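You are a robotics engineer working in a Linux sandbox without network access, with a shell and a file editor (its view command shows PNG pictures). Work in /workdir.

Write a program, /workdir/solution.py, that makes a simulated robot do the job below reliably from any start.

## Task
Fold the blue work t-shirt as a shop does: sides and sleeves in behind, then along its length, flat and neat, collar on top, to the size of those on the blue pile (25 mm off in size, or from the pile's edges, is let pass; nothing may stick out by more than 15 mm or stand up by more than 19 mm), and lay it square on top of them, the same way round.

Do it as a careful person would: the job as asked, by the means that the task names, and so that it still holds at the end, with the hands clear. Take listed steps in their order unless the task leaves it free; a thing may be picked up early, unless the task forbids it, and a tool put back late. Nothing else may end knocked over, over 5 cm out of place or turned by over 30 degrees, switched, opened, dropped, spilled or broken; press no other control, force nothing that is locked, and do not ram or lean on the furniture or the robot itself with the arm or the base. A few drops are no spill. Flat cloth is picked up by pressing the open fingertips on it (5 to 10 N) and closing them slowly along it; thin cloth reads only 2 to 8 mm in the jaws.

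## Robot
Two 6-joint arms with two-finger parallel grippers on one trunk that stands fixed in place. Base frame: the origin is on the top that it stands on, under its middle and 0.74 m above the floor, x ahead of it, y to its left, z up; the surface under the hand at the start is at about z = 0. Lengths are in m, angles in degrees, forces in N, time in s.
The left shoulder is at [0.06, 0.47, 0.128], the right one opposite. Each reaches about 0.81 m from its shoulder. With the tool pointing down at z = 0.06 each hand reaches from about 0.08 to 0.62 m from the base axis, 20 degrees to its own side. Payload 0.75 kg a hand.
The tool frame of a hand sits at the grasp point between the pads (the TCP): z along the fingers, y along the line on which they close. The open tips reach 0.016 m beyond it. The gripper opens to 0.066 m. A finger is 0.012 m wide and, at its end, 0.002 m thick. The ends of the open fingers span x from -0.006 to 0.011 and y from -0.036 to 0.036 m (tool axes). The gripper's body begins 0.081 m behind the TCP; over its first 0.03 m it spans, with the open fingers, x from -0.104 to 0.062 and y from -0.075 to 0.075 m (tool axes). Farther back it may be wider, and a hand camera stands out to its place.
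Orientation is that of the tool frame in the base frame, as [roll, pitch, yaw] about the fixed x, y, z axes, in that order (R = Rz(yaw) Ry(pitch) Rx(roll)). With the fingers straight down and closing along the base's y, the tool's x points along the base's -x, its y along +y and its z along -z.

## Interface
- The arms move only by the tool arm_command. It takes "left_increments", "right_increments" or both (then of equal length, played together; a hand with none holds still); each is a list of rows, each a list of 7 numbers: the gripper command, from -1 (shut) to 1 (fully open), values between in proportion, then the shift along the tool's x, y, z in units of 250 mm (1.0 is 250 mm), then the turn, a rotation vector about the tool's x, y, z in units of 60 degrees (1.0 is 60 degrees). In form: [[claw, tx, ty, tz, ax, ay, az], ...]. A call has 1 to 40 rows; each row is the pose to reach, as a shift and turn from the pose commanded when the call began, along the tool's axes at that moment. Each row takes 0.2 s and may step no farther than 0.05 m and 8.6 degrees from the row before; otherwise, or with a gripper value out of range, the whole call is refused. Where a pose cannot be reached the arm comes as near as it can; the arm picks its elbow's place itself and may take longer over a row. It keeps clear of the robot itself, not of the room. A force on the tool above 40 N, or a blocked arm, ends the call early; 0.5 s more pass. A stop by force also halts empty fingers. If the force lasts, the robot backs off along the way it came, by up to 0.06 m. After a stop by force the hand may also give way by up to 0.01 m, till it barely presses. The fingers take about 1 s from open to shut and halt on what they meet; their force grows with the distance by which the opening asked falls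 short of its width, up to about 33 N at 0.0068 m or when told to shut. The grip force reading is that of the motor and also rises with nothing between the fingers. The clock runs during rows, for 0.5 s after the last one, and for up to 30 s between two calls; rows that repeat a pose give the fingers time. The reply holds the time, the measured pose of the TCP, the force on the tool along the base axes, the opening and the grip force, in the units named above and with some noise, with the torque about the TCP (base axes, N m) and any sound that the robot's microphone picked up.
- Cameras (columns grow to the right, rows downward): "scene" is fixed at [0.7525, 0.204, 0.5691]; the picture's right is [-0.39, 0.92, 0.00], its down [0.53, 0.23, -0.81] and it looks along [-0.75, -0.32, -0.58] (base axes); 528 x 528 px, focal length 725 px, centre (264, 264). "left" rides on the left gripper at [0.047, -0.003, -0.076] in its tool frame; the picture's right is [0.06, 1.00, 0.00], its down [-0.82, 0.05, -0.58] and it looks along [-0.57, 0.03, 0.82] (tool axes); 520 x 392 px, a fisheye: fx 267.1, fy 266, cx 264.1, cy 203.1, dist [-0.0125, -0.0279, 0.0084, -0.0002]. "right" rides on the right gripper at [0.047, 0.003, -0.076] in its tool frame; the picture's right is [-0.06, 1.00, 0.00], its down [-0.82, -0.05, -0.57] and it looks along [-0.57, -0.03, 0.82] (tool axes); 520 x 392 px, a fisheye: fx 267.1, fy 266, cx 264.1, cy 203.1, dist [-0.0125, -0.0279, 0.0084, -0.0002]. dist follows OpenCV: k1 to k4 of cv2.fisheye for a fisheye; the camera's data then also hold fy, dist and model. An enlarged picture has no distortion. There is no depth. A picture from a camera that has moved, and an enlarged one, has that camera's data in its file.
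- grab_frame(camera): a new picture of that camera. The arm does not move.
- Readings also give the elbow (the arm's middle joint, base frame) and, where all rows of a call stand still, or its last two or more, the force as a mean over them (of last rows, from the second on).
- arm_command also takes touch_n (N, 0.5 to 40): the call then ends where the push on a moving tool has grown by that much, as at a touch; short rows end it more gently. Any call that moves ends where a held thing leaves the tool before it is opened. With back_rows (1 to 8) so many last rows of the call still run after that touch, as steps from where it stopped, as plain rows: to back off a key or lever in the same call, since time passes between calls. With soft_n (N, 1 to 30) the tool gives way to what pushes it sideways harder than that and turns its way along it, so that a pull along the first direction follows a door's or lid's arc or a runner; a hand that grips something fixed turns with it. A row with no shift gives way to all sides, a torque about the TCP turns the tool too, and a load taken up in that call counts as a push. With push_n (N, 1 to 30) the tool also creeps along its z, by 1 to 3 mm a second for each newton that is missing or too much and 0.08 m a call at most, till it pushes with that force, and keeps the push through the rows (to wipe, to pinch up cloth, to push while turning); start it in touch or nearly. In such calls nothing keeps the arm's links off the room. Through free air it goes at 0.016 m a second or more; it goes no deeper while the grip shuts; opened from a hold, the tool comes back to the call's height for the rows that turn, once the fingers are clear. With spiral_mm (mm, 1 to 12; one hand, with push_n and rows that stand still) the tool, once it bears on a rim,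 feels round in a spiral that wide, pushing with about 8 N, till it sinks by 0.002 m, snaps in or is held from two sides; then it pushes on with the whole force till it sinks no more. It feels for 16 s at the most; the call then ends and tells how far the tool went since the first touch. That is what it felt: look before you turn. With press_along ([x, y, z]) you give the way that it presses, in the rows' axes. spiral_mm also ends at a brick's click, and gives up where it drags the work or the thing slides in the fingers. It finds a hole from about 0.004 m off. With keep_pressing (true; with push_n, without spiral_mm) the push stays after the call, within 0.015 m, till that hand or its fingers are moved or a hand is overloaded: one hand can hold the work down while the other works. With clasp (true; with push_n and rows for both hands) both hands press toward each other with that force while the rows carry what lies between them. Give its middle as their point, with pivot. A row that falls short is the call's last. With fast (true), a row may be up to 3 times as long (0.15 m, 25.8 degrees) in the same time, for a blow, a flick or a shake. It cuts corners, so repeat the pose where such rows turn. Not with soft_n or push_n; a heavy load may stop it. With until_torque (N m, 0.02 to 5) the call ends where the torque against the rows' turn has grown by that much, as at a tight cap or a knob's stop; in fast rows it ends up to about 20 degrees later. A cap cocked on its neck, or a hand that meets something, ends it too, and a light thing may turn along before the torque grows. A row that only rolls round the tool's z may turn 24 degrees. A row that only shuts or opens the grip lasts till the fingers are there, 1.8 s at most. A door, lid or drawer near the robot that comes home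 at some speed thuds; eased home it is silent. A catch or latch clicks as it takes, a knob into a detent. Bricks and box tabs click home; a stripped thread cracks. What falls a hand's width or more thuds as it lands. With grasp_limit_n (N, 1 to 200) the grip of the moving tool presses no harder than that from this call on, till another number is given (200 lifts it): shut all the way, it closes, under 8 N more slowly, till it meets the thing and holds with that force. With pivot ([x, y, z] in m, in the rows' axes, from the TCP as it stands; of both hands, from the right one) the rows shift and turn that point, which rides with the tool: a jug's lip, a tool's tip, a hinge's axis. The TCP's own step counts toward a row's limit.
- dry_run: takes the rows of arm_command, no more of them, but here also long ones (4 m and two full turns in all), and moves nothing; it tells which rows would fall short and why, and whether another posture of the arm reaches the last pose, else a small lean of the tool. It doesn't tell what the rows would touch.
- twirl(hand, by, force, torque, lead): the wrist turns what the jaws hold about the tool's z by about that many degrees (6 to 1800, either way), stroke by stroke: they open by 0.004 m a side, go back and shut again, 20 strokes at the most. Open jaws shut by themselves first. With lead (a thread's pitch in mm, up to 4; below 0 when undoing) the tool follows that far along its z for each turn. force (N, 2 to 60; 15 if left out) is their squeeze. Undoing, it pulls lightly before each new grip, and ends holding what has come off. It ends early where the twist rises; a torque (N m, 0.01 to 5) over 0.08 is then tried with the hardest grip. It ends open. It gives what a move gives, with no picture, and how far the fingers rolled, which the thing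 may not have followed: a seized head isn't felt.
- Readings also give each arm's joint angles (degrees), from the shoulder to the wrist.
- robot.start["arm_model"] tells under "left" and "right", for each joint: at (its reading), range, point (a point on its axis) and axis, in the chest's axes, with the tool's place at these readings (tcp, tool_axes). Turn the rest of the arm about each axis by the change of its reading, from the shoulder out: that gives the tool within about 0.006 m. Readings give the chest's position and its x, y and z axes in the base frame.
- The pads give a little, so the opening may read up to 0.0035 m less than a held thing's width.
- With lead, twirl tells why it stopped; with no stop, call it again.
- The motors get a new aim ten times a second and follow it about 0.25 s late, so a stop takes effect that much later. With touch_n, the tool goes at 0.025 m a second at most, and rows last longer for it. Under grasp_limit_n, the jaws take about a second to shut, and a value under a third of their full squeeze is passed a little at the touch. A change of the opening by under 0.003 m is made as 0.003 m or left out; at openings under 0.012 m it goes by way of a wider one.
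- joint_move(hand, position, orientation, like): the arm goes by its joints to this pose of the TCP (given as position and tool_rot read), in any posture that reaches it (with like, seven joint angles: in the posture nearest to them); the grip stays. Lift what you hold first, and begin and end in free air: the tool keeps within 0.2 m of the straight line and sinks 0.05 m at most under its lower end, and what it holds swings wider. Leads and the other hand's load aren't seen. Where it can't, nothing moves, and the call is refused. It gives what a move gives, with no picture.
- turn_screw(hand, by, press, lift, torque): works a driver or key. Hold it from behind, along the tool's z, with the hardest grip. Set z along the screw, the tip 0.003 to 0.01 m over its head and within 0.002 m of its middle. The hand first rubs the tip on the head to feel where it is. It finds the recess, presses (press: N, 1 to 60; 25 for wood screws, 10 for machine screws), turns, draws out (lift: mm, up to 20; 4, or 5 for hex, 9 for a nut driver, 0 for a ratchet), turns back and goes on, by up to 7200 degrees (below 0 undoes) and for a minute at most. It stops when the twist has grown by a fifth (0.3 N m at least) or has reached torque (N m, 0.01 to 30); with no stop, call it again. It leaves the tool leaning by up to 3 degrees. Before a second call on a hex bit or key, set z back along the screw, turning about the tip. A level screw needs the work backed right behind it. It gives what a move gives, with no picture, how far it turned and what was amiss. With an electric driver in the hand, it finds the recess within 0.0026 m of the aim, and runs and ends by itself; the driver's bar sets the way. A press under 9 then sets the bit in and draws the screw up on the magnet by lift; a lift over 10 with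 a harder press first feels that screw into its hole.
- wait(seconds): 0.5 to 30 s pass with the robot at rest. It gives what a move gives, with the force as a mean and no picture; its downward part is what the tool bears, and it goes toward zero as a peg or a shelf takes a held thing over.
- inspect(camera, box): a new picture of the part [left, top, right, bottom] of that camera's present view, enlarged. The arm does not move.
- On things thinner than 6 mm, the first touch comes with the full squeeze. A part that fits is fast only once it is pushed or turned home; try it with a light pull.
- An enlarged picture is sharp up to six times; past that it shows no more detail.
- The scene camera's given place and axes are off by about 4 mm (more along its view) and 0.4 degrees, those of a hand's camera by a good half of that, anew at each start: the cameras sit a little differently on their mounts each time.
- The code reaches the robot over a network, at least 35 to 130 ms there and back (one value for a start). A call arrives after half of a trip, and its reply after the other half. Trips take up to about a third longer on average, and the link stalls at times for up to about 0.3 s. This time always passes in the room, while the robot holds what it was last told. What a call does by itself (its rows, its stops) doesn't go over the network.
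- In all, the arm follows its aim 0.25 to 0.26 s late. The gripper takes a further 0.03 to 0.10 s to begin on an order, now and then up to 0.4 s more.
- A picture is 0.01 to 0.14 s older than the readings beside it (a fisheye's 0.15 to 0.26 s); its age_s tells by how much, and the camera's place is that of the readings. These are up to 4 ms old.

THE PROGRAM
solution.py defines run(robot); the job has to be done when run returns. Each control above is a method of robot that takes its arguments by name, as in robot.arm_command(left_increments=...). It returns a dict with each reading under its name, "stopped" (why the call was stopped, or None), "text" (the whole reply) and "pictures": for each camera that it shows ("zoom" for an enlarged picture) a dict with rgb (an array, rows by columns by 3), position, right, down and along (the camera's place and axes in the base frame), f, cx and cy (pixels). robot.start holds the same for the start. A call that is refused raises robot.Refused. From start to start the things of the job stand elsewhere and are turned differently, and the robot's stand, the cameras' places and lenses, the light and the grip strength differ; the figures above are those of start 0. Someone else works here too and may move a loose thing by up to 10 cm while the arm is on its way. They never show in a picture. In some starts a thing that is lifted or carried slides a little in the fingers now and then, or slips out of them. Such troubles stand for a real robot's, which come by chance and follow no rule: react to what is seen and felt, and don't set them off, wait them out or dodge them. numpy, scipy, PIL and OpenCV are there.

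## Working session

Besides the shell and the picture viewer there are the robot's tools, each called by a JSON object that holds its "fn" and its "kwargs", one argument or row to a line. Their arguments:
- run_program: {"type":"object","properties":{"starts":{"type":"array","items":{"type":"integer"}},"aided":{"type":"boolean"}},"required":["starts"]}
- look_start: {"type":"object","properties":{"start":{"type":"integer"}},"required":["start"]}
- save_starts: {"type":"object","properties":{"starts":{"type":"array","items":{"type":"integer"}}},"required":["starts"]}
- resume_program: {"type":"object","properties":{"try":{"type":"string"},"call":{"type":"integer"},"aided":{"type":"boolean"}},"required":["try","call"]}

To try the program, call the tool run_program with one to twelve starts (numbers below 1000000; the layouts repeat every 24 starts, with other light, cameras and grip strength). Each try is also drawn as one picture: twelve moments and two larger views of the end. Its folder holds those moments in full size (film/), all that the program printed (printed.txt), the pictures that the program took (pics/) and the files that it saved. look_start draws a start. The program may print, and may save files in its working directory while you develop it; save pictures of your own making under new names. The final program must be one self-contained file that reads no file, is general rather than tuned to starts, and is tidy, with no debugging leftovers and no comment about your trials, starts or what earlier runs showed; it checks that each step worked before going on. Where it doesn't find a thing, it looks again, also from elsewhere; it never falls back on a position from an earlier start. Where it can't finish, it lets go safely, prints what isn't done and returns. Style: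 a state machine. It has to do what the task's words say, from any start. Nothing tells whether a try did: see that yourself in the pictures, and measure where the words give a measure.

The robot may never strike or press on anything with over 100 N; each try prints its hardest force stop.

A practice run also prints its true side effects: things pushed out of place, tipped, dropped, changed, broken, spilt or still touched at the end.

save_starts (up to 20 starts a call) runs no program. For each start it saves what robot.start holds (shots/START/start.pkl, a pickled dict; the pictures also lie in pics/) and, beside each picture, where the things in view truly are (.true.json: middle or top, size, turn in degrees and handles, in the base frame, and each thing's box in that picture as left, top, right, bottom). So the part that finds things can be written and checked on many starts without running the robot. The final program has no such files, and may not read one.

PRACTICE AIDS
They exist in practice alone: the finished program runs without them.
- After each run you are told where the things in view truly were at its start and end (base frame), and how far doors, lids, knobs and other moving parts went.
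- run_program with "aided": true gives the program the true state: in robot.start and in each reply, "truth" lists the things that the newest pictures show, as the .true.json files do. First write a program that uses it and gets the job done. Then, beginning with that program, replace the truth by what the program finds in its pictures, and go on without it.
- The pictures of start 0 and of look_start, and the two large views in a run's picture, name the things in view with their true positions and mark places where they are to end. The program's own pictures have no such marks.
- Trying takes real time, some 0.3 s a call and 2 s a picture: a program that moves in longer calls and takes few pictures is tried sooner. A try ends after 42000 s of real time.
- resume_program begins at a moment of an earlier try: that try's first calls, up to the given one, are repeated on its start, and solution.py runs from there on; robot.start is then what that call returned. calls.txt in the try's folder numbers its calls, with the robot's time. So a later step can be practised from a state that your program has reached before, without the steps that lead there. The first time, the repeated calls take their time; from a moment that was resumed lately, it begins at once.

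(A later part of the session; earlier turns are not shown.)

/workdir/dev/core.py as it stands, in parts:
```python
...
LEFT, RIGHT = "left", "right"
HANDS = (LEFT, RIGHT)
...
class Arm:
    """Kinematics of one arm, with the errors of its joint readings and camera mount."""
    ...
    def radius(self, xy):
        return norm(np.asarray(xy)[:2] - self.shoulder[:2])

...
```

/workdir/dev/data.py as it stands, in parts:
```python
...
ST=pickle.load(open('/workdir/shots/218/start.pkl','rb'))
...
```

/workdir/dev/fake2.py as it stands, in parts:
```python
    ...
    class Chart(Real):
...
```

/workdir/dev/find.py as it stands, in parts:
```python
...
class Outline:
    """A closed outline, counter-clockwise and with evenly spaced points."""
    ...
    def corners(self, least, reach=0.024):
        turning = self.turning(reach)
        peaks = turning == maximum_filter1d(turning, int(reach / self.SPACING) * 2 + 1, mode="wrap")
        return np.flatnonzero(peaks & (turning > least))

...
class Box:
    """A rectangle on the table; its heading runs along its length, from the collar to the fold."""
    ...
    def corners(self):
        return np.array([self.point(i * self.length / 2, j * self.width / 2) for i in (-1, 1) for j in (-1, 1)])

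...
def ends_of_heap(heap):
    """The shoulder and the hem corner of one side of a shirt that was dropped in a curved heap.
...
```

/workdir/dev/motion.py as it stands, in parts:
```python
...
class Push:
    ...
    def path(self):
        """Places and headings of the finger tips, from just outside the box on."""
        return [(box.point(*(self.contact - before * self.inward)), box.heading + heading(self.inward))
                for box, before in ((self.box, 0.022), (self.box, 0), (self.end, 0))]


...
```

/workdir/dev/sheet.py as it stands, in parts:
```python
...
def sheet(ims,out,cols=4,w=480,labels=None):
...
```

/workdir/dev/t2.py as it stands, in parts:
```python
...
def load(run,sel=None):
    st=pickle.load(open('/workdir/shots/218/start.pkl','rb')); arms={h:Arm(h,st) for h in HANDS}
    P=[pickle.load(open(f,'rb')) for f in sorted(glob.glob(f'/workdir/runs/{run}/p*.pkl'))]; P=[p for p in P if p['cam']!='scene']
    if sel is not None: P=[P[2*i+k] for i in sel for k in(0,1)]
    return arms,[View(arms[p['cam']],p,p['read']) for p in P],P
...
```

```bash
cd /workdir; cat dev/rec.py; cat dev/data.py; cat dev/fake.py dev/fake2.py; cat dev/cam.py; cat dev/mo.py dev/height.py; ls runs
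```

```text
"""dev-only recorder around the robot: logs calls, saves pictures with truth"""
import pickle,time,numpy as np,os
np.set_printoptions(precision=3,suppress=True,linewidth=200)
def log(*a):
    with open('log.txt','a') as f: print(*a,file=f)
def START(): return int(os.getcwd().split('start')[-1].split('_')[0])
class Rec:
    def __init__(s,robot):
        s._r=robot; s.start=robot.start; s.Refused=robot.Refused; s.n=0; s.k=0; s.t0=time.time(); s.last=robot.start; s.truth={}; s.tag=''; s.hist=[]; s.hands=None
        s._note(robot.start)
    def _note(s,r):
        for t in r.get('truth') or []:
            s.truth['shirt' if 'neck' in t else ('top' if t['centre'][2]>.02 else 'low') if 'folded' in t['name'] else t['name']]=t
    def __getattr__(s,name):
        def call(**k):
            r=getattr(s._r,name)(**k); s.n+=1; s._note(r)
            if 'left_position' in r: s.last=r
            rd={k_:v for k_,v in s.last.items() if k_ not in('pictures','truth','arm_model')}
            if name=='arm_command':
                s.hist.append((s.n,s.tag,rd)); pickle.dump(s.hist,open('hist.pkl','wb'))
                log(f"[{s.n} t={r['time_s']} real={time.time()-s.t0:.0f}] {s.tag}",*[f"{h[0].upper()}{np.array(r[h+'_position'])} F{np.round(r[h+'_wrist_force']).astype(int)} w{r[h+'_gripper_width']:.4f}" for h in('left','right') if h+'_increments' in k],r['stopped'] or '')
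                extra=[l for l in r['text'].split('\n') if not l.startswith(('time_s','left','right','chest')) and l.strip()]
                if extra: log('     text:',' | '.join(extra)[:300])
            if name in('grab_frame','inspect'):
                p=dict(next(iter(r['pictures'].values()))); p.update(cam=k['camera'],read=rd,truth=r.get('truth'),n=s.n)
                if s.hands is not None: p['cal']={h:(a.offsets,a.mount) for h,a in s.hands.arm.items()}
                s.k+=1; pickle.dump(p,open(f"p{s.k:03d}_{s.tag}_{k['camera']}.pkl",'wb'))
            return r
        return call
    def scene(s,tag=None):
        if tag: s.tag=tag
        s.grab_frame(camera='scene'); t=s.truth.get('shirt')
        if t: log('   truth',s.tag,'own',t['own_corners'],'N',t['neck'],'open',t['lies_open'],'top',t['top_z'],'corners',t['corners'])
import sys,glob,pickle,time,os; sys.path.insert(0,'/workdir/dev')
from find import *
import cam
from sheet import sheet
np.set_printoptions(precision=3,suppress=True,linewidth=200)
ST=pickle.load(open('/workdir/shots/218/start.pkl','rb'))
def runs(keys): return [r for k in keys.split(',') for r in sorted(glob.glob(f'/workdir/runs/{k}'+('*' if '_' not in k else '')),key=lambda r:int(r.split('start')[-1].split('_')[0]))]
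def name(run): return run.split('start')[-1]
def pics(run,tags=None,cams=HANDS):
    fs=[f for f in sorted(glob.glob(run+'/p*.pkl')) if f[:-4].split('_')[-1] in cams and (tags is None or os.path.basename(f).split('_')[1] in tags.split(','))]
    return [pickle.load(open(f,'rb')) for f in fs]
def arms_of(run):
    arms={h:Arm(h,ST) for h in HANDS}
    cal=pickle.load(open(run+'/cal.pk','rb')) if os.path.exists(run+'/cal.pk') else pickle.load(open(sorted(glob.glob(run+'/p*.pkl'))[-1],'rb'))['cal']
    for h,(o,m) in cal.items(): arms[h].offsets,arms[h].mount=o,m
    return arms
def views(run,tags=None):
    arms=arms_of(run); P=pics(run,tags); T={}
    for p in P:
        for t in p.get('truth') or []: T['shirt' if 'neck' in t else ('top' if t['centre'][2]>.02 else 'low') if 'folded' in t['name'] else t['name']]=t
    return [View(arms[p['cam']],p,p['read']) for p in P],T
def fuse(V,G,z):
    s=0;w=1e-9
    for v in V:
        a,m=v.from_above(G,z); p=v.pose()[0]; d=np.sqrt(((G.xy-p[:2])**2).sum(-1)+(p[2]-z)**2); k=(m*((p[2]-z)/d**3)**2)[...,None]
        s=s+a*k; w=w+k
    return (s/w).astype(np.uint8)
"""kinematic stand-in for the robot: checks rows and reach of a script without the simulator"""
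import sys,os,pickle,json,glob,copy,importlib.util; sys.path.insert(0,'/workdir/dev')
import numpy as np
from scipy.spatial.transform import Rotation as Rot
from kin import *
class Fake:
    class Refused(Exception): pass
    def __init__(s,n):
        s.start=pickle.load(open(f'/workdir/shots/{n}/start.pkl','rb')); T={}
        for g in sorted(glob.glob(f'/workdir/shots/{n}/pics/*.true.json'),reverse=True):
            for t in json.load(open(g))['things']: T[(t['name'],tuple(t['centre']))]=t
        s.start['truth']=sorted(T.values(),key=lambda t:'neck' not in t); s.r=copy.deepcopy(s.start); s.n=0
    def arm_command(s,**k):
        s.n+=1
        for h in('left','right'):
            rows=k.get(h+'_increments')
            if not rows: continue
            p=np.array(s.r[h+'_position']); R=Rot.from_euler('xyz',s.r[h+'_tool_rot'],degrees=True).as_matrix(); a=np.array(rows)
            P=p+a[:,1:4]*.25@R.T; Q=R@Rot.from_rotvec(a[:,4:]*60,degrees=True).as_matrix()
            q=[ik(h,x,y) for x,y in zip([p,*P],[R,*Q])]; m=[margin(h,x,y) for x,y in zip(P,Q)]
            if min(m)<0: print('  call',s.n,'margin',h,round(min(m),1),P[int(np.argmin(m))].round(3))
            for i in range(1,len(q)):
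                if q[i] is not None and q[i-1] is not None and abs(q[i]-q[i-1]).max()>25: print('  call',s.n,'jump',h,q[i-1].round(),q[i].round(),P[i-1].round(2))
            s.r[h+'_position']=P[-1].tolist(); s.r[h+'_tool_rot']=Rot.from_matrix(Q[-1]).as_euler('xyz',degrees=True).tolist(); s.r[h+'_gripper_width']=max(.003,(a[-1,0]+1)*.033); n=len(rows)
            if q[-1] is not None: s.r[h+'_joint angles']=np.insert(q[-1],2,0).tolist()
        s.r['time_s']=round(s.r['time_s']+n*.2+.6,1); s.r['stopped']=None
        return dict(s.r)
    def grab_frame(s,camera): return dict(s.r,pictures={camera:s.start['pictures'][camera]})
    def inspect(s,camera,box): return s.grab_frame(camera)
if __name__=='__main__':
    for n in sys.argv[1:]:
        d=f'/tmp/fake_start{n}'; os.system(f'rm -rf {d}; mkdir {d}'); os.chdir(d)
        sp=importlib.util.spec_from_file_location('sol',os.environ.get('SOL','/workdir/solution.py')); m=importlib.util.module_from_spec(sp); sp.loader.exec_module(m)
        f=Fake(int(n)); print('==',n); m.run(f); print('time',f.r['time_s'])
"""kinematic dry run with synthetic charts: python dev/fake2.py layouts"""
import sys,os,pickle,importlib.util,cv2,collections; sys.path.insert(0,'/workdir/dev')
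import numpy as np
from fake import Fake
from kin import *
W=pickle.load(open('/workdir/dev/worlds.pk','rb'))
def go(n):
    d=f'/tmp/fake_start{n}'; os.system(f'rm -rf {d}; mkdir {d}'); os.chdir(d)
    sp=importlib.util.spec_from_file_location('sol','/workdir/solution.py'); m=importlib.util.module_from_spec(sp); sp.loader.exec_module(m)
    w={'pile':m.Box(**W[n][0]),'shirt':W[n][1],'tag':''}; end=W[n][2]; Real=m.Chart
    class Chart(Real):
        def __init__(s,views,z,grid=Real.GRID):
            s.grid=G=grid; M=np.zeros(G.xy.shape[:2],np.uint8); B=w['pile']; L,H=B.length/2,B.width/2
            pile=np.array([B.point(*p) for p in((L,H),(L,-H),(-L+.03,-H),(-L,-.075),(-L+.015,0),(-L,.075),(-L+.03,H))])
            for P in(pile,w['shirt']):
                if P is not None: cv2.fillPoly(M,[np.rint((np.array(P)-G.origin)/G.cell)[:,::-1].astype(np.int32)],1)
            s.share=M*1.; s.seen=M<9; s.dark=G.xy[...,1]<end
    m.Chart=Chart; m.Calibration.solve=lambda s:999; m.Hands.look=lambda s,h:w.__setitem__('looks',w.get('looks',0)+1)
    note=m.note
    def hook(job,tag,*a):
        w['tag']=tag
        if tag=='slide_heap': w['shirt']=w['shirt']+(lambda s:s)(m.unit(job.arm['left'].shoulder[:2]-job.corner)*(job.arm['left'].radius(job.corner)-.68))*np.clip((w['shirt'][:,1:]-job.shoulder[1])/.2,.25,1)
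        if tag=='up': y=max(-.01,end+.64); w['shirt']=np.array([(.57,0),(.55,-.58),(.36,-.67),(.29,-.645),(.18,-.64),(.17,0)])+[0,y]
        if tag=='plan': w['pile']=w['pile'].moved(a[2],a[3])
        if tag=='hang2': w['shirt']=np.array([(.49,.24),(.49,-.41),(.42,-.446),(.35,-.43),(.28,-.446),(.21,-.41),(.21,.24)])
        if tag=='hang3': w['shirt']=None
        note(job,tag,*a)
    m.note=hook
    f=Fake(218); out=[]; import builtins,fake
    fake.print=lambda *a:out.append(w['tag']+' '+' '.join(map(str,a)))
    cmd=f.arm_command
    f.arm_command=lambda **k:dict(cmd(**k),text='')
    m.run(f); print('==',n,'time',f.r['time_s'],'calls',f.n,'looks',w['looks'],'pushes',open('log.txt').read().count('## plan'))
    for o in out[:int(os.environ.get('N',6))]: print('   ',o)
for n in sys.argv[1:]: go(int(n))
import numpy as np, cv2
def axes(p): return np.array([p['right'],p['down'],p['along']],float)
def project(p,X):
    c=(np.asarray(X,float)-p['position'])@axes(p).T
    x,y,z=c[...,0],c[...,1],c[...,2]
    if p.get('model')=='fisheye':
        r=np.hypot(x,y)+1e-12; t=np.arctan2(r,z); k=p['dist']; t2=t*t
        d=t*(1+t2*(k[0]+t2*(k[1]+t2*(k[2]+t2*k[3]))))
        d=np.where(t<1.25,d,9)
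        return np.stack([p['cx']+p['f']*d*x/r,p['cy']+p['fy']*d*y/r],-1)
    z=np.where(z>1e-3,z,1e-9)
    return np.stack([p['cx']+p['f']*x/z,p['cy']+p.get('fy',p['f'])*y/z],-1)
def rays(p,uv):
    uv=np.asarray(uv,float); a=(uv[...,0]-p['cx'])/p['f']; b=(uv[...,1]-p['cy'])/p.get('fy',p['f'])
    if p.get('model')=='fisheye':
        d=np.hypot(a,b)+1e-12; t=d.copy(); k=p['dist']
        for _ in range(12):
            t2=t*t; t=d/(1+t2*(k[0]+t2*(k[1]+t2*(k[2]+t2*k[3]))))
        v=np.stack([np.sin(t)*a/d,np.sin(t)*b/d,np.cos(t)],-1)
    else: v=np.stack([a,b,np.ones_like(a)],-1)
    return v@axes(p)
def hit(p,uv,z=0):
    v=rays(p,uv); return p['position']+v*((z-p['position'][2])/v[...,2])[...,None]
def ortho(p,xr=(-.15,.75),yr=(-.8,.8),res=.002,z=0):
    X,Y=np.meshgrid(np.arange(xr[0],xr[1],res),np.arange(yr[0],yr[1],res),indexing='ij')
    uv=np.clip(project(p,np.stack([X,Y,np.full_like(X,z)],-1)),-1e4,1e4).astype(np.float32)
    return cv2.remap(p['rgb'],uv[...,0]-.5,uv[...,1]-.5,cv2.INTER_LINEAR)
def grid(im,xr,yr,res,truth=None,step=.1):
    im=im.copy(); o=im.copy()
    P=lambda q:(int(round((q[1]-yr[0])/res)),int(round((q[0]-xr[0])/res)))
    for x in np.arange(np.ceil(xr[0]/step)*step,xr[1],step):
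        cv2.line(o,P((x,yr[0])),P((x,yr[1])),(255,60,60),1)
    for y in np.arange(np.ceil(yr[0]/step)*step,yr[1],step):
        cv2.line(o,P((xr[0],y)),P((xr[1],y)),(255,60,60),1)
    im=cv2.addWeighted(im,.7,o,.3,0)
    for x in np.arange(np.ceil(xr[0]/step)*step,xr[1],step): cv2.putText(im,f'{x:.2f}',(2,P((x,0))[1]-2),0,.35,(255,0,0),1,cv2.LINE_AA)
    for y in np.arange(np.ceil(yr[0]/step)*step,yr[1],step): cv2.putText(im,f'{y:.2f}',(P((0,y))[0]+2,im.shape[0]-4),0,.35,(255,0,0),1,cv2.LINE_AA)
    for t in truth or []:
        if 'neck' in t:
            for i,q in enumerate(t['own_corners']+[t['neck']]):
                cv2.circle(im,P(q),3,(0,255,0),1); cv2.putText(im,'0123N'[i],(P(q)[0]+3,P(q)[1]-3),0,.4,(0,255,0),1)
        elif 'folded' in t['name']:
            a=np.radians(t['yaw']); u=np.array([np.cos(a),np.sin(a)]); v=np.array([-u[1],u[0]])
            c=[np.array(t['centre'][:2])+u*i*t['size'][0]/2+v*j*t['size'][1]/2 for i,j in((1,1),(1,-1),(-1,-1),(-1,1))]
            cv2.polylines(im,[np.array([P(q) for q in c])],True,(255,255,0),1)
    return im
import sys,glob,pickle,os; sys.path.insert(0,'/workdir/dev')
from cam import *; from sheet import *
a=sys.argv[1:]
runs=[r for k in a[0].split(',') for r in sorted(glob.glob(f'/workdir/runs/{k}'+('*' if '_' not in k else '')))]
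fs=[f for run in runs for f in sorted(glob.glob(run+'/p*.pkl')) if any(k in os.path.basename(f) for k in a[1].split(','))]
cols=int(a[2]); w=int(a[3]); r=[float(x) for x in a[4:]]; r=r or [-.15,.75,-.8,.8]; z=r[4] if len(r)>4 else 0
res=(r[3]-r[2])/w
ims=[]
for f in fs:
    p=pickle.load(open(f,'rb')); ims.append(grid(ortho(p,r[:2],r[2:4],res,z),r[:2],r[2:4],res,p.get('truth')))
sheet(ims,'/workdir/viz/s.png',cols,w,[f.split('/')[-2].split('start')[1]+' '+os.path.basename(f)[:-4] for f in fs])
import sys; sys.path.insert(0,'/workdir/dev')
from data import *
def heights(V,xr,yr,zs,res=.001,win=17):
    G=Grid(xr,yr,res); S=[]
    for z in zs:
        s=0;w=0;q=0;w2=0
        for v in V:
            a,m=v.from_above(G,z); g=np.log(a.astype(np.float32).sum(-1)+30); g=cv2.GaussianBlur(g,(0,0),1)-cv2.GaussianBlur(g,(0,0),5)
            g=g/np.sqrt(cv2.GaussianBlur(g*g,(0,0),7)+1e-5); p=v.pose()[0]; d=np.sqrt(((G.xy-p[:2])**2).sum(-1)+(p[2]-z)**2)
            k=(shrink(m,8)*((p[2]-z)/d)**4).astype(np.float32); s=s+k*g; w=w+k; q=q+(k*g)**2; w2=w2+k*k
        S.append(cv2.GaussianBlur(s*s-q,(0,0),win/3)/(cv2.GaussianBlur(w*w-w2,(0,0),win/3)+1e-4))
    S=np.array(S); return G,np.array(zs)[S.argmax(0)],S.max(0)
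def picture(V,xr,yr,z0,T=None):
    G,Z,C=heights(V,xr,yr,np.arange(z0-.004,z0+.05,.002)); M=shrink(grow(cloth_share(V,G,z0+.012)>.5,15),19)
    im=cv2.applyColorMap(np.clip((Z-z0)/.045*255,0,255).astype(np.uint8),cv2.COLORMAP_TURBO)[...,::-1].copy(); im[~M]//=4
    print('height pct',np.percentile(Z[M&(C>.15)]-z0,[5,25,50,75,95,99]),'conf',np.median(C[M]))
    return np.hstack([cam.grid(fuse(V,G,z0+.018),xr,yr,.001,T),cam.grid(im,xr,yr,.001)])
if __name__=='__main__':
    r=runs(sys.argv[1])[0]; rows=[]
    for tag in sys.argv[2].split(','):
        V,T=views(r,tag); rows.append(picture(V,(.13,.58),(-.28,.13),0))
    cv2.imwrite('/workdir/viz/s.png',np.hstack(rows)[...,::-1])
002_start1
004_start0
005_start11
006_start11
007_start11
008_start11
009_start11
009_start35
009_start59
012_start11
012_start146
012_start147
012_start155
012_start171
012_start179
012_start218
012_start219
012_start227
012_start299
012_start50
012_start74
015_start112
015_start136
015_start171
015_start179
015_start218
015_start43
015_start58
015_start64
016_start171
016_start179
016_start218
016_start74
017_start0
017_start1
017_start10
017_start11
017_start2
017_start3
017_start4
017_start5
017_start6
017_start7
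017_start8
017_start9
018_start12
018_start13
018_start14
018_start17
018_start19
018_start21
018_start22
018_start23
019_start171
020_start171
021_start171
022_start171
023_start171
024_start179
024_start24
024_start25
024_start28
024_start29
024_start31
024_start38
024_start41
024_start43
024_start46
024_start47
024_start74
```

View /workdir/start0/pics/000_scene.png

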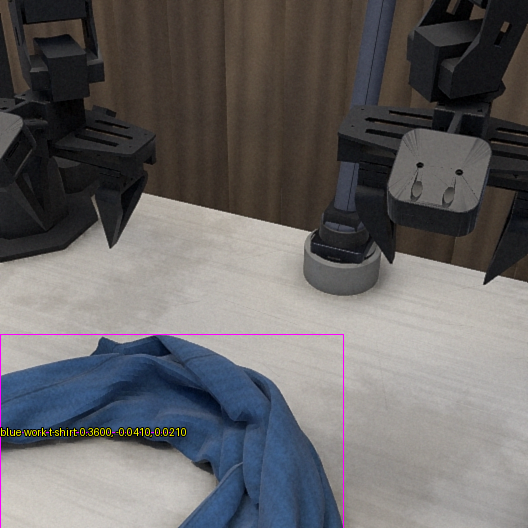

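```bash
cd /workdir; cat dev/mkworld.py; cat > /tmp/a.py <<'E'
import sys; sys.path.insert(0,'/workdir/dev')
from data import *
W=pickle.load(open('/workdir/dev/worlds.pk','rb'))
A={h:Arm(h,ST) for h in HANDS}
G=Chart.GRID; ims=[]
for n in sorted(W):
    B=Box(**W[n][0]); P=W[n][1]; M=np.zeros(G.xy.shape[:2],np.uint8)
    cv2.fillPoly(M,[np.rint((np.array(P)-G.origin)/G.cell)[:,::-1].astype(np.int32)],1)
    O=Outline(G,M>0); s,c=ends_of_heap(O)
    print(n,'pile',B.centre,round(B.heading),'end',round(W[n][2],2),'S1',s,'H1',c,'rL',round(A[LEFT].radius(c),2),'heap y',P[:,1].min().round(2),P[:,1].max().round(2),'x',P[:,0].min().round(2),P[:,0].max().round(2))
    im=np.full(M.shape+(3,),255,np.uint8); im[M>0]=(60,90,200); px=lambda q:tuple(np.rint((np.array(q)-G.origin)/G.cell)[::-1].astype(int).tolist())
    cv2.polylines(im,[np.array([px(q) for q in B.corners()[[0,1,3,2]]])],True,(0,0,0),3); cv2.circle(im,px(s),8,(255,0,0),-1); cv2.circle(im,px(c),8,(0,160,0),-1)
    for y,col in((W[n][2],(0,0,0)),(W[n][2]+1.44,(255,0,0)),(0,(200,200,200))): cv2.line(im,px((0,y)),px((.7,y)),col,2)
    ims.append(im)
sheet(ims,'/workdir/viz/s.png',4,400,[str(n) for n in sorted(W)])
E
python /tmp/a.py
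```

```text
import sys; sys.path.insert(0,'/workdir/dev')
from data import *
W={}
for r in runs('017,018'):
    V,T=views(r,'survey'); B=discover_pile(Chart(V,.028)); C0=Chart(V,.004); O=loose_shirt(C0,B)
    W[int(name(r))]=(vars(B),O.points,right_end_of_table(C0))
pickle.dump(W,open('/workdir/dev/worlds.pk','wb'))
0 pile [0.388 0.42 ] -2 end -0.62 S1 [ 0.459 -0.295] H1 [ 0.512 -0.007] rL 0.66 heap y -0.3 0.18 x 0.24 0.57
1 pile [0.373 0.449] -1 end -0.72 S1 [ 0.519 -0.398] H1 [ 0.542 -0.106] rL 0.75 heap y -0.41 0.07 x 0.28 0.59
2 pile [0.353 0.247] 13 end -0.82 S1 [ 0.531 -0.418] H1 [ 0.495 -0.125] rL 0.74 heap y -0.45 0.05 x 0.25 0.53
3 pile [0.364 0.294] 12 end -0.82 S1 [ 0.427 -0.517] H1 [ 0.489 -0.237] rL 0.83 heap y -0.53 -0.06 x 0.21 0.56
4 pile [0.38  0.566] 5 end -0.57 S1 [ 0.547 -0.203] H1 [0.516 0.079] rL 0.6 heap y -0.24 0.26 x 0.27 0.55
5 pile [0.38  0.601] 6 end -0.57 S1 [ 0.548 -0.178] H1 [0.451 0.087] rL 0.55 heap y -0.23 0.25 x 0.23 0.55
6 pile [0.374 0.456] 9 end -0.66 S1 [ 0.387 -0.271] H1 [0.465 0.009] rL 0.61 heap y -0.28 0.19 x 0.18 0.54
7 pile [0.297 0.236] -8 end -0.82 S1 [ 0.489 -0.416] H1 [ 0.468 -0.125] rL 0.72 heap y -0.45 0.05 x 0.22 0.49
8 pile [0.415 0.385] -5 end -0.72 S1 [ 0.458 -0.318] H1 [ 0.509 -0.032] rL 0.67 heap y -0.33 0.15 x 0.24 0.57
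9 pile [0.372 0.544] 1 end -0.57 S1 [ 0.509 -0.151] H1 [0.486 0.14 ] rL 0.54 heap y -0.18 0.32 x 0.24 0.51
10 pile [0.388 0.451] 1 end -0.62 S1 [ 0.454 -0.208] H1 [0.433 0.075] rL 0.54 heap y -0.24 0.26 x 0.19 0.46
11 pile [0.369 0.306] -19 end -0.82 S1 [ 0.447 -0.417] H1 [ 0.458 -0.121] rL 0.71 heap y -0.44 0.06 x 0.2 0.5
12 pile [0.388 0.527] -4 end -0.62 S1 [ 0.493 -0.183] H1 [0.464 0.101] rL 0.55 heap y -0.22 0.28 x 0.22 0.49
13 pile [0.367 0.327] -10 end -0.81 S1 [ 0.495 -0.462] H1 [ 0.446 -0.174] rL 0.75 heap y -0.5 -0.01 x 0.21 0.5
14 pile [0.329 0.229] -5 end -0.82 S1 [ 0.418 -0.5  ] H1 [ 0.512 -0.223] rL 0.83 heap y -0.51 -0.04 x 0.22 0.59
17 pile [0.364 0.29 ] -5 end -0.82 S1 [ 0.384 -0.522] H1 [ 0.503 -0.258] rL 0.85 heap y -0.53 -0.08 x 0.2 0.6
19 pile [0.365 0.412] -11 end -0.66 S1 [ 0.464 -0.259] H1 [0.53  0.022] rL 0.65 heap y -0.27 0.21 x 0.25 0.6
21 pile [0.399 0.548] 7 end -0.62 S1 [ 0.503 -0.229] H1 [0.525 0.056] rL 0.62 heap y -0.24 0.24 x 0.27 0.58
22 pile [0.352 0.534] -1 end -0.62 S1 [ 0.548 -0.231] H1 [0.55 0.05] rL 0.64 heap y -0.25 0.23 x 0.3 0.59
23 pile [0.336 0.209] -9 end -0.82 S1 [ 0.428 -0.409] H1 [ 0.52  -0.128] rL 0.75 heap y -0.41 0.05 x 0.23 0.6
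```

View /workdir/viz/s.png

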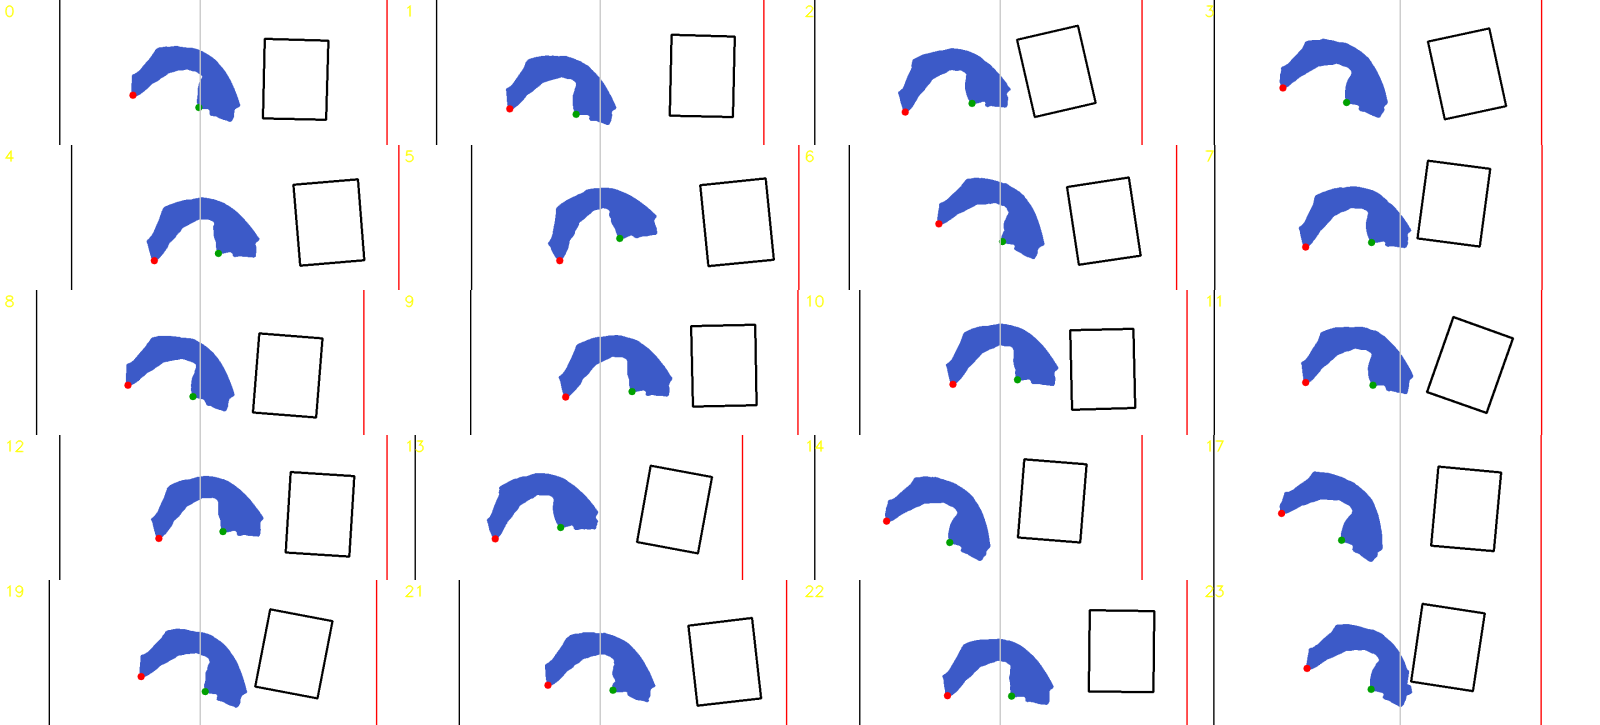

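```bash
cd /workdir; for r in runs/024_start*; do echo == $r; grep -E "slabs|## plan|## side" $r/log.txt | cut -c1-150 | head -9; done | head -130
```

```text
== runs/024_start179
   slabs ([0.368, 0.313, 0.029], 71.0) ([0.354, 0.304, 0.009], 69.0)
## plan [0 1] -0.047 [0.32  0.205] -6.008
   slabs ([0.341, 0.203, 0.029], 91.0) ([0.324, 0.214, 0.009], 87.0)
## plan [1 0] 0.021 [0.32  0.205] -1.764
   slabs ([0.332, 0.203, 0.029], 90.0) ([0.317, 0.216, 0.009], 86.0)
## side [ 0.343 -0.625] [ 0.431 -0.025]
## side [ 0.35  -0.619] [ 0.434 -0.026]
## side [ 0.351 -0.619] [ 0.434 -0.026]
## side [ 0.355 -0.619] [ 0.433 -0.025]
== runs/024_start24
   slabs ([0.388, 0.42, 0.029], 89.0) ([0.371, 0.419, 0.009], 86.0)
## plan [0 1] 0.03 [0.345 0.233] -2.166
   slabs ([0.355, 0.234, 0.029], 90.0) ([0.342, 0.245, 0.009], 88.0)
## plan [0 1] 0.06 [0.33  0.169] -2.011
   slabs ([0.338, 0.173, 0.029], 90.0) ([0.325, 0.184, 0.009], 88.0)
## side [ 0.367 -0.598] [ 0.451 -0.009]
## side [ 0.377 -0.593] [ 0.45  -0.007]
## side [ 0.384 -0.589] [ 0.45  -0.007]
## side [ 0.392 -0.586] [ 0.451 -0.007]
== runs/024_start25
   slabs ([0.37, 0.449, 0.029], 89.0) ([0.353, 0.447, 0.009], 86.0)
## plan [0 1] 0.018 [0.344 0.26 ] -1.343
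   slabs ([0.354, 0.259, 0.029], 92.0) ([0.339, 0.268, 0.009], 90.0)
## plan [0 1] 0.049 [0.33  0.169] -1.142
   slabs ([0.334, 0.172, 0.029], 91.0) ([0.319, 0.182, 0.009], 89.0)
## side [ 0.379 -0.627] [ 0.452 -0.029]
## side [ 0.395 -0.623] [ 0.451 -0.029]
## side [ 0.405 -0.629] [ 0.448 -0.027]
## side [ 0.416 -0.627] [ 0.45  -0.029]
== runs/024_start28
   slabs ([0.386, 0.565, 0.029], 96.0) ([0.372, 0.553, 0.009], 93.0)
## plan [0 1] 0.068 [0.339 0.382] -0.506
   slabs ([0.353, 0.387, 0.029], 90.0) ([0.341, 0.397, 0.009], 89.0)
## plan [0 1] 0.043 [0.31  0.259] -0.569
   slabs ([0.295, 0.258, 0.029], 69.0) ([0.291, 0.263, 0.009], 68.0)
## plan [-1  0] -0.088 [0.31  0.259] -18.077
   slabs ([0.314, 0.252, 0.029], 73.0) ([0.309, 0.26, 0.009], 72.0)
## plan [1 0] -0.022 [0.301 0.266] -13.924
   slabs ([0.283, 0.254, 0.029], 72.0) ([0.296, 0.266, 0.009], 74.0)
== runs/024_start29
   slabs ([0.376, 0.601, 0.029], 97.0) ([0.361, 0.587, 0.009], 94.0)
## plan [0 1] 0.068 [0.345 0.416] 0.088
   slabs ([0.349, 0.424, 0.029], 85.0) ([0.337, 0.439, 0.009], 84.0)
## plan [0 1] 0.012 [0.312 0.243] -0.161
   slabs ([0.336, 0.243, 0.029], 92.0) ([0.324, 0.25, 0.009], 91.0)
## plan [1 0] -0.017 [0.311 0.238] 0.035
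   slabs ([0.299, 0.24, 0.029], 92.0) ([0.289, 0.247, 0.009], 91.0)
## side [ 0.407 -0.535] [0.437 0.053]
   slabs ([0.299, 0.24, 0.029], 92.0) ([0.289, 0.247, 0.009], 91.0)
== runs/024_start31
   slabs ([0.292, 0.234, 0.029], 81.0) ([0.276, 0.234, 0.009], 79.0)
## plan [0 1] -0.042 [0.313 0.177] -11.497
   slabs ([0.297, 0.174, 0.029], 80.0) ([0.28, 0.19, 0.009], 79.0)
## plan [-1  0] -0.083 [0.327 0.181] -8.216
   slabs ([0.329, 0.171, 0.029], 83.0) ([0.31, 0.189, 0.009], 82.0)
## side [ 0.358 -0.625] [ 0.417 -0.025]
== runs/024_start38
   slabs ([0.319, 0.23, 0.029], 85.0) ([0.302, 0.233, 0.009], 82.0)
## plan [0 1] -0.006 [0.328 0.178] -5.396
   slabs ([0.317, 0.176, 0.029], 85.0) ([0.301, 0.192, 0.009], 83.0)
## side [ 0.366 -0.631] [ 0.43  -0.027]
## side [ 0.382 -0.627] [ 0.431 -0.027]
## side [ 0.389 -0.625] [ 0.432 -0.028]
## side [ 0.399 -0.628] [ 0.431 -0.029]
== runs/024_start41
   slabs ([0.363, 0.292, 0.029], 85.0) ([0.346, 0.295, 0.009], 83.0)
## plan [0 1] 0.029 [0.329 0.175] -4.514
   slabs ([0.338, 0.172, 0.029], 88.0) ([0.323, 0.187, 0.009], 86.0)
## side [ 0.361 -0.621] [ 0.427 -0.029]
## side [ 0.37 -0.62] [ 0.423 -0.031]
== runs/024_start43
   slabs ([0.362, 0.41, 0.029], 79.0) ([0.346, 0.408, 0.009], 77.0)
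## plan [0 1] -0.018 [0.334 0.225] -5.821
   slabs ([0.34, 0.22, 0.029], 87.0) ([0.325, 0.236, 0.009], 85.0)
## plan [0 1] 0.076 [0.327 0.181] -6.086
   slabs ([0.327, 0.186, 0.029], 83.0) ([0.313, 0.204, 0.009], 81.0)
## side [ 0.381 -0.622] [ 0.453 -0.035]
## side [ 0.388 -0.618] [ 0.455 -0.034]
## side [ 0.398 -0.614] [ 0.454 -0.033]
## side [ 0.403 -0.613] [ 0.454 -0.035]
== runs/024_start46
   slabs ([0.356, 0.535, 0.029], 90.0) ([0.339, 0.531, 0.009], 87.0)
## plan [0 1] 0.018 [0.329 0.346] 0.871
   slabs ([0.344, 0.348, 0.029], 85.0) ([0.33, 0.364, 0.009], 83.0)
## plan [0 1] -0.006 [0.315 0.223] 0.612
   slabs ([0.322, 0.224, 0.029], 89.0) ([0.307, 0.236, 0.009], 85.0)
## side [ 0.352 -0.591] [0.444 0.007]
   slabs ([0.323, 0.223, 0.029], 88.0) ([0.307, 0.235, 0.009], 85.0)
   slabs ([0.323, 0.223, 0.029], 88.0) ([0.307, 0.235, 0.009], 85.0)
## plan [ 0 -1] -0.012 [0.341 0.402] -6.045
== runs/024_start47
   slabs ([0.329, 0.21, 0.029], 81.0) ([0.313, 0.21, 0.009], 79.0)
## plan [0 1] -0.03 [0.327 0.181] -5.948
   slabs ([0.326, 0.181, 0.029], 85.0) ([0.31, 0.193, 0.009], 81.0)
## side [ 0.39  -0.621] [ 0.446 -0.014]
## side [ 0.404 -0.617] [ 0.446 -0.015]
## side [ 0.407 -0.61 ] [ 0.447 -0.015]
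## side [ 0.414 -0.611] [ 0.447 -0.014]
== runs/024_start74
   slabs ([0.347, 0.246, 0.029], 102.0) ([0.334, 0.234, 0.009], 100.0)
## plan [0 1] 0.121 [0.334 0.165] 4.815
   slabs ([0.323, 0.167, 0.029], 90.0) ([0.313, 0.173, 0.009], 91.0)
## side [ 0.377 -0.629] [ 0.424 -0.018]
```

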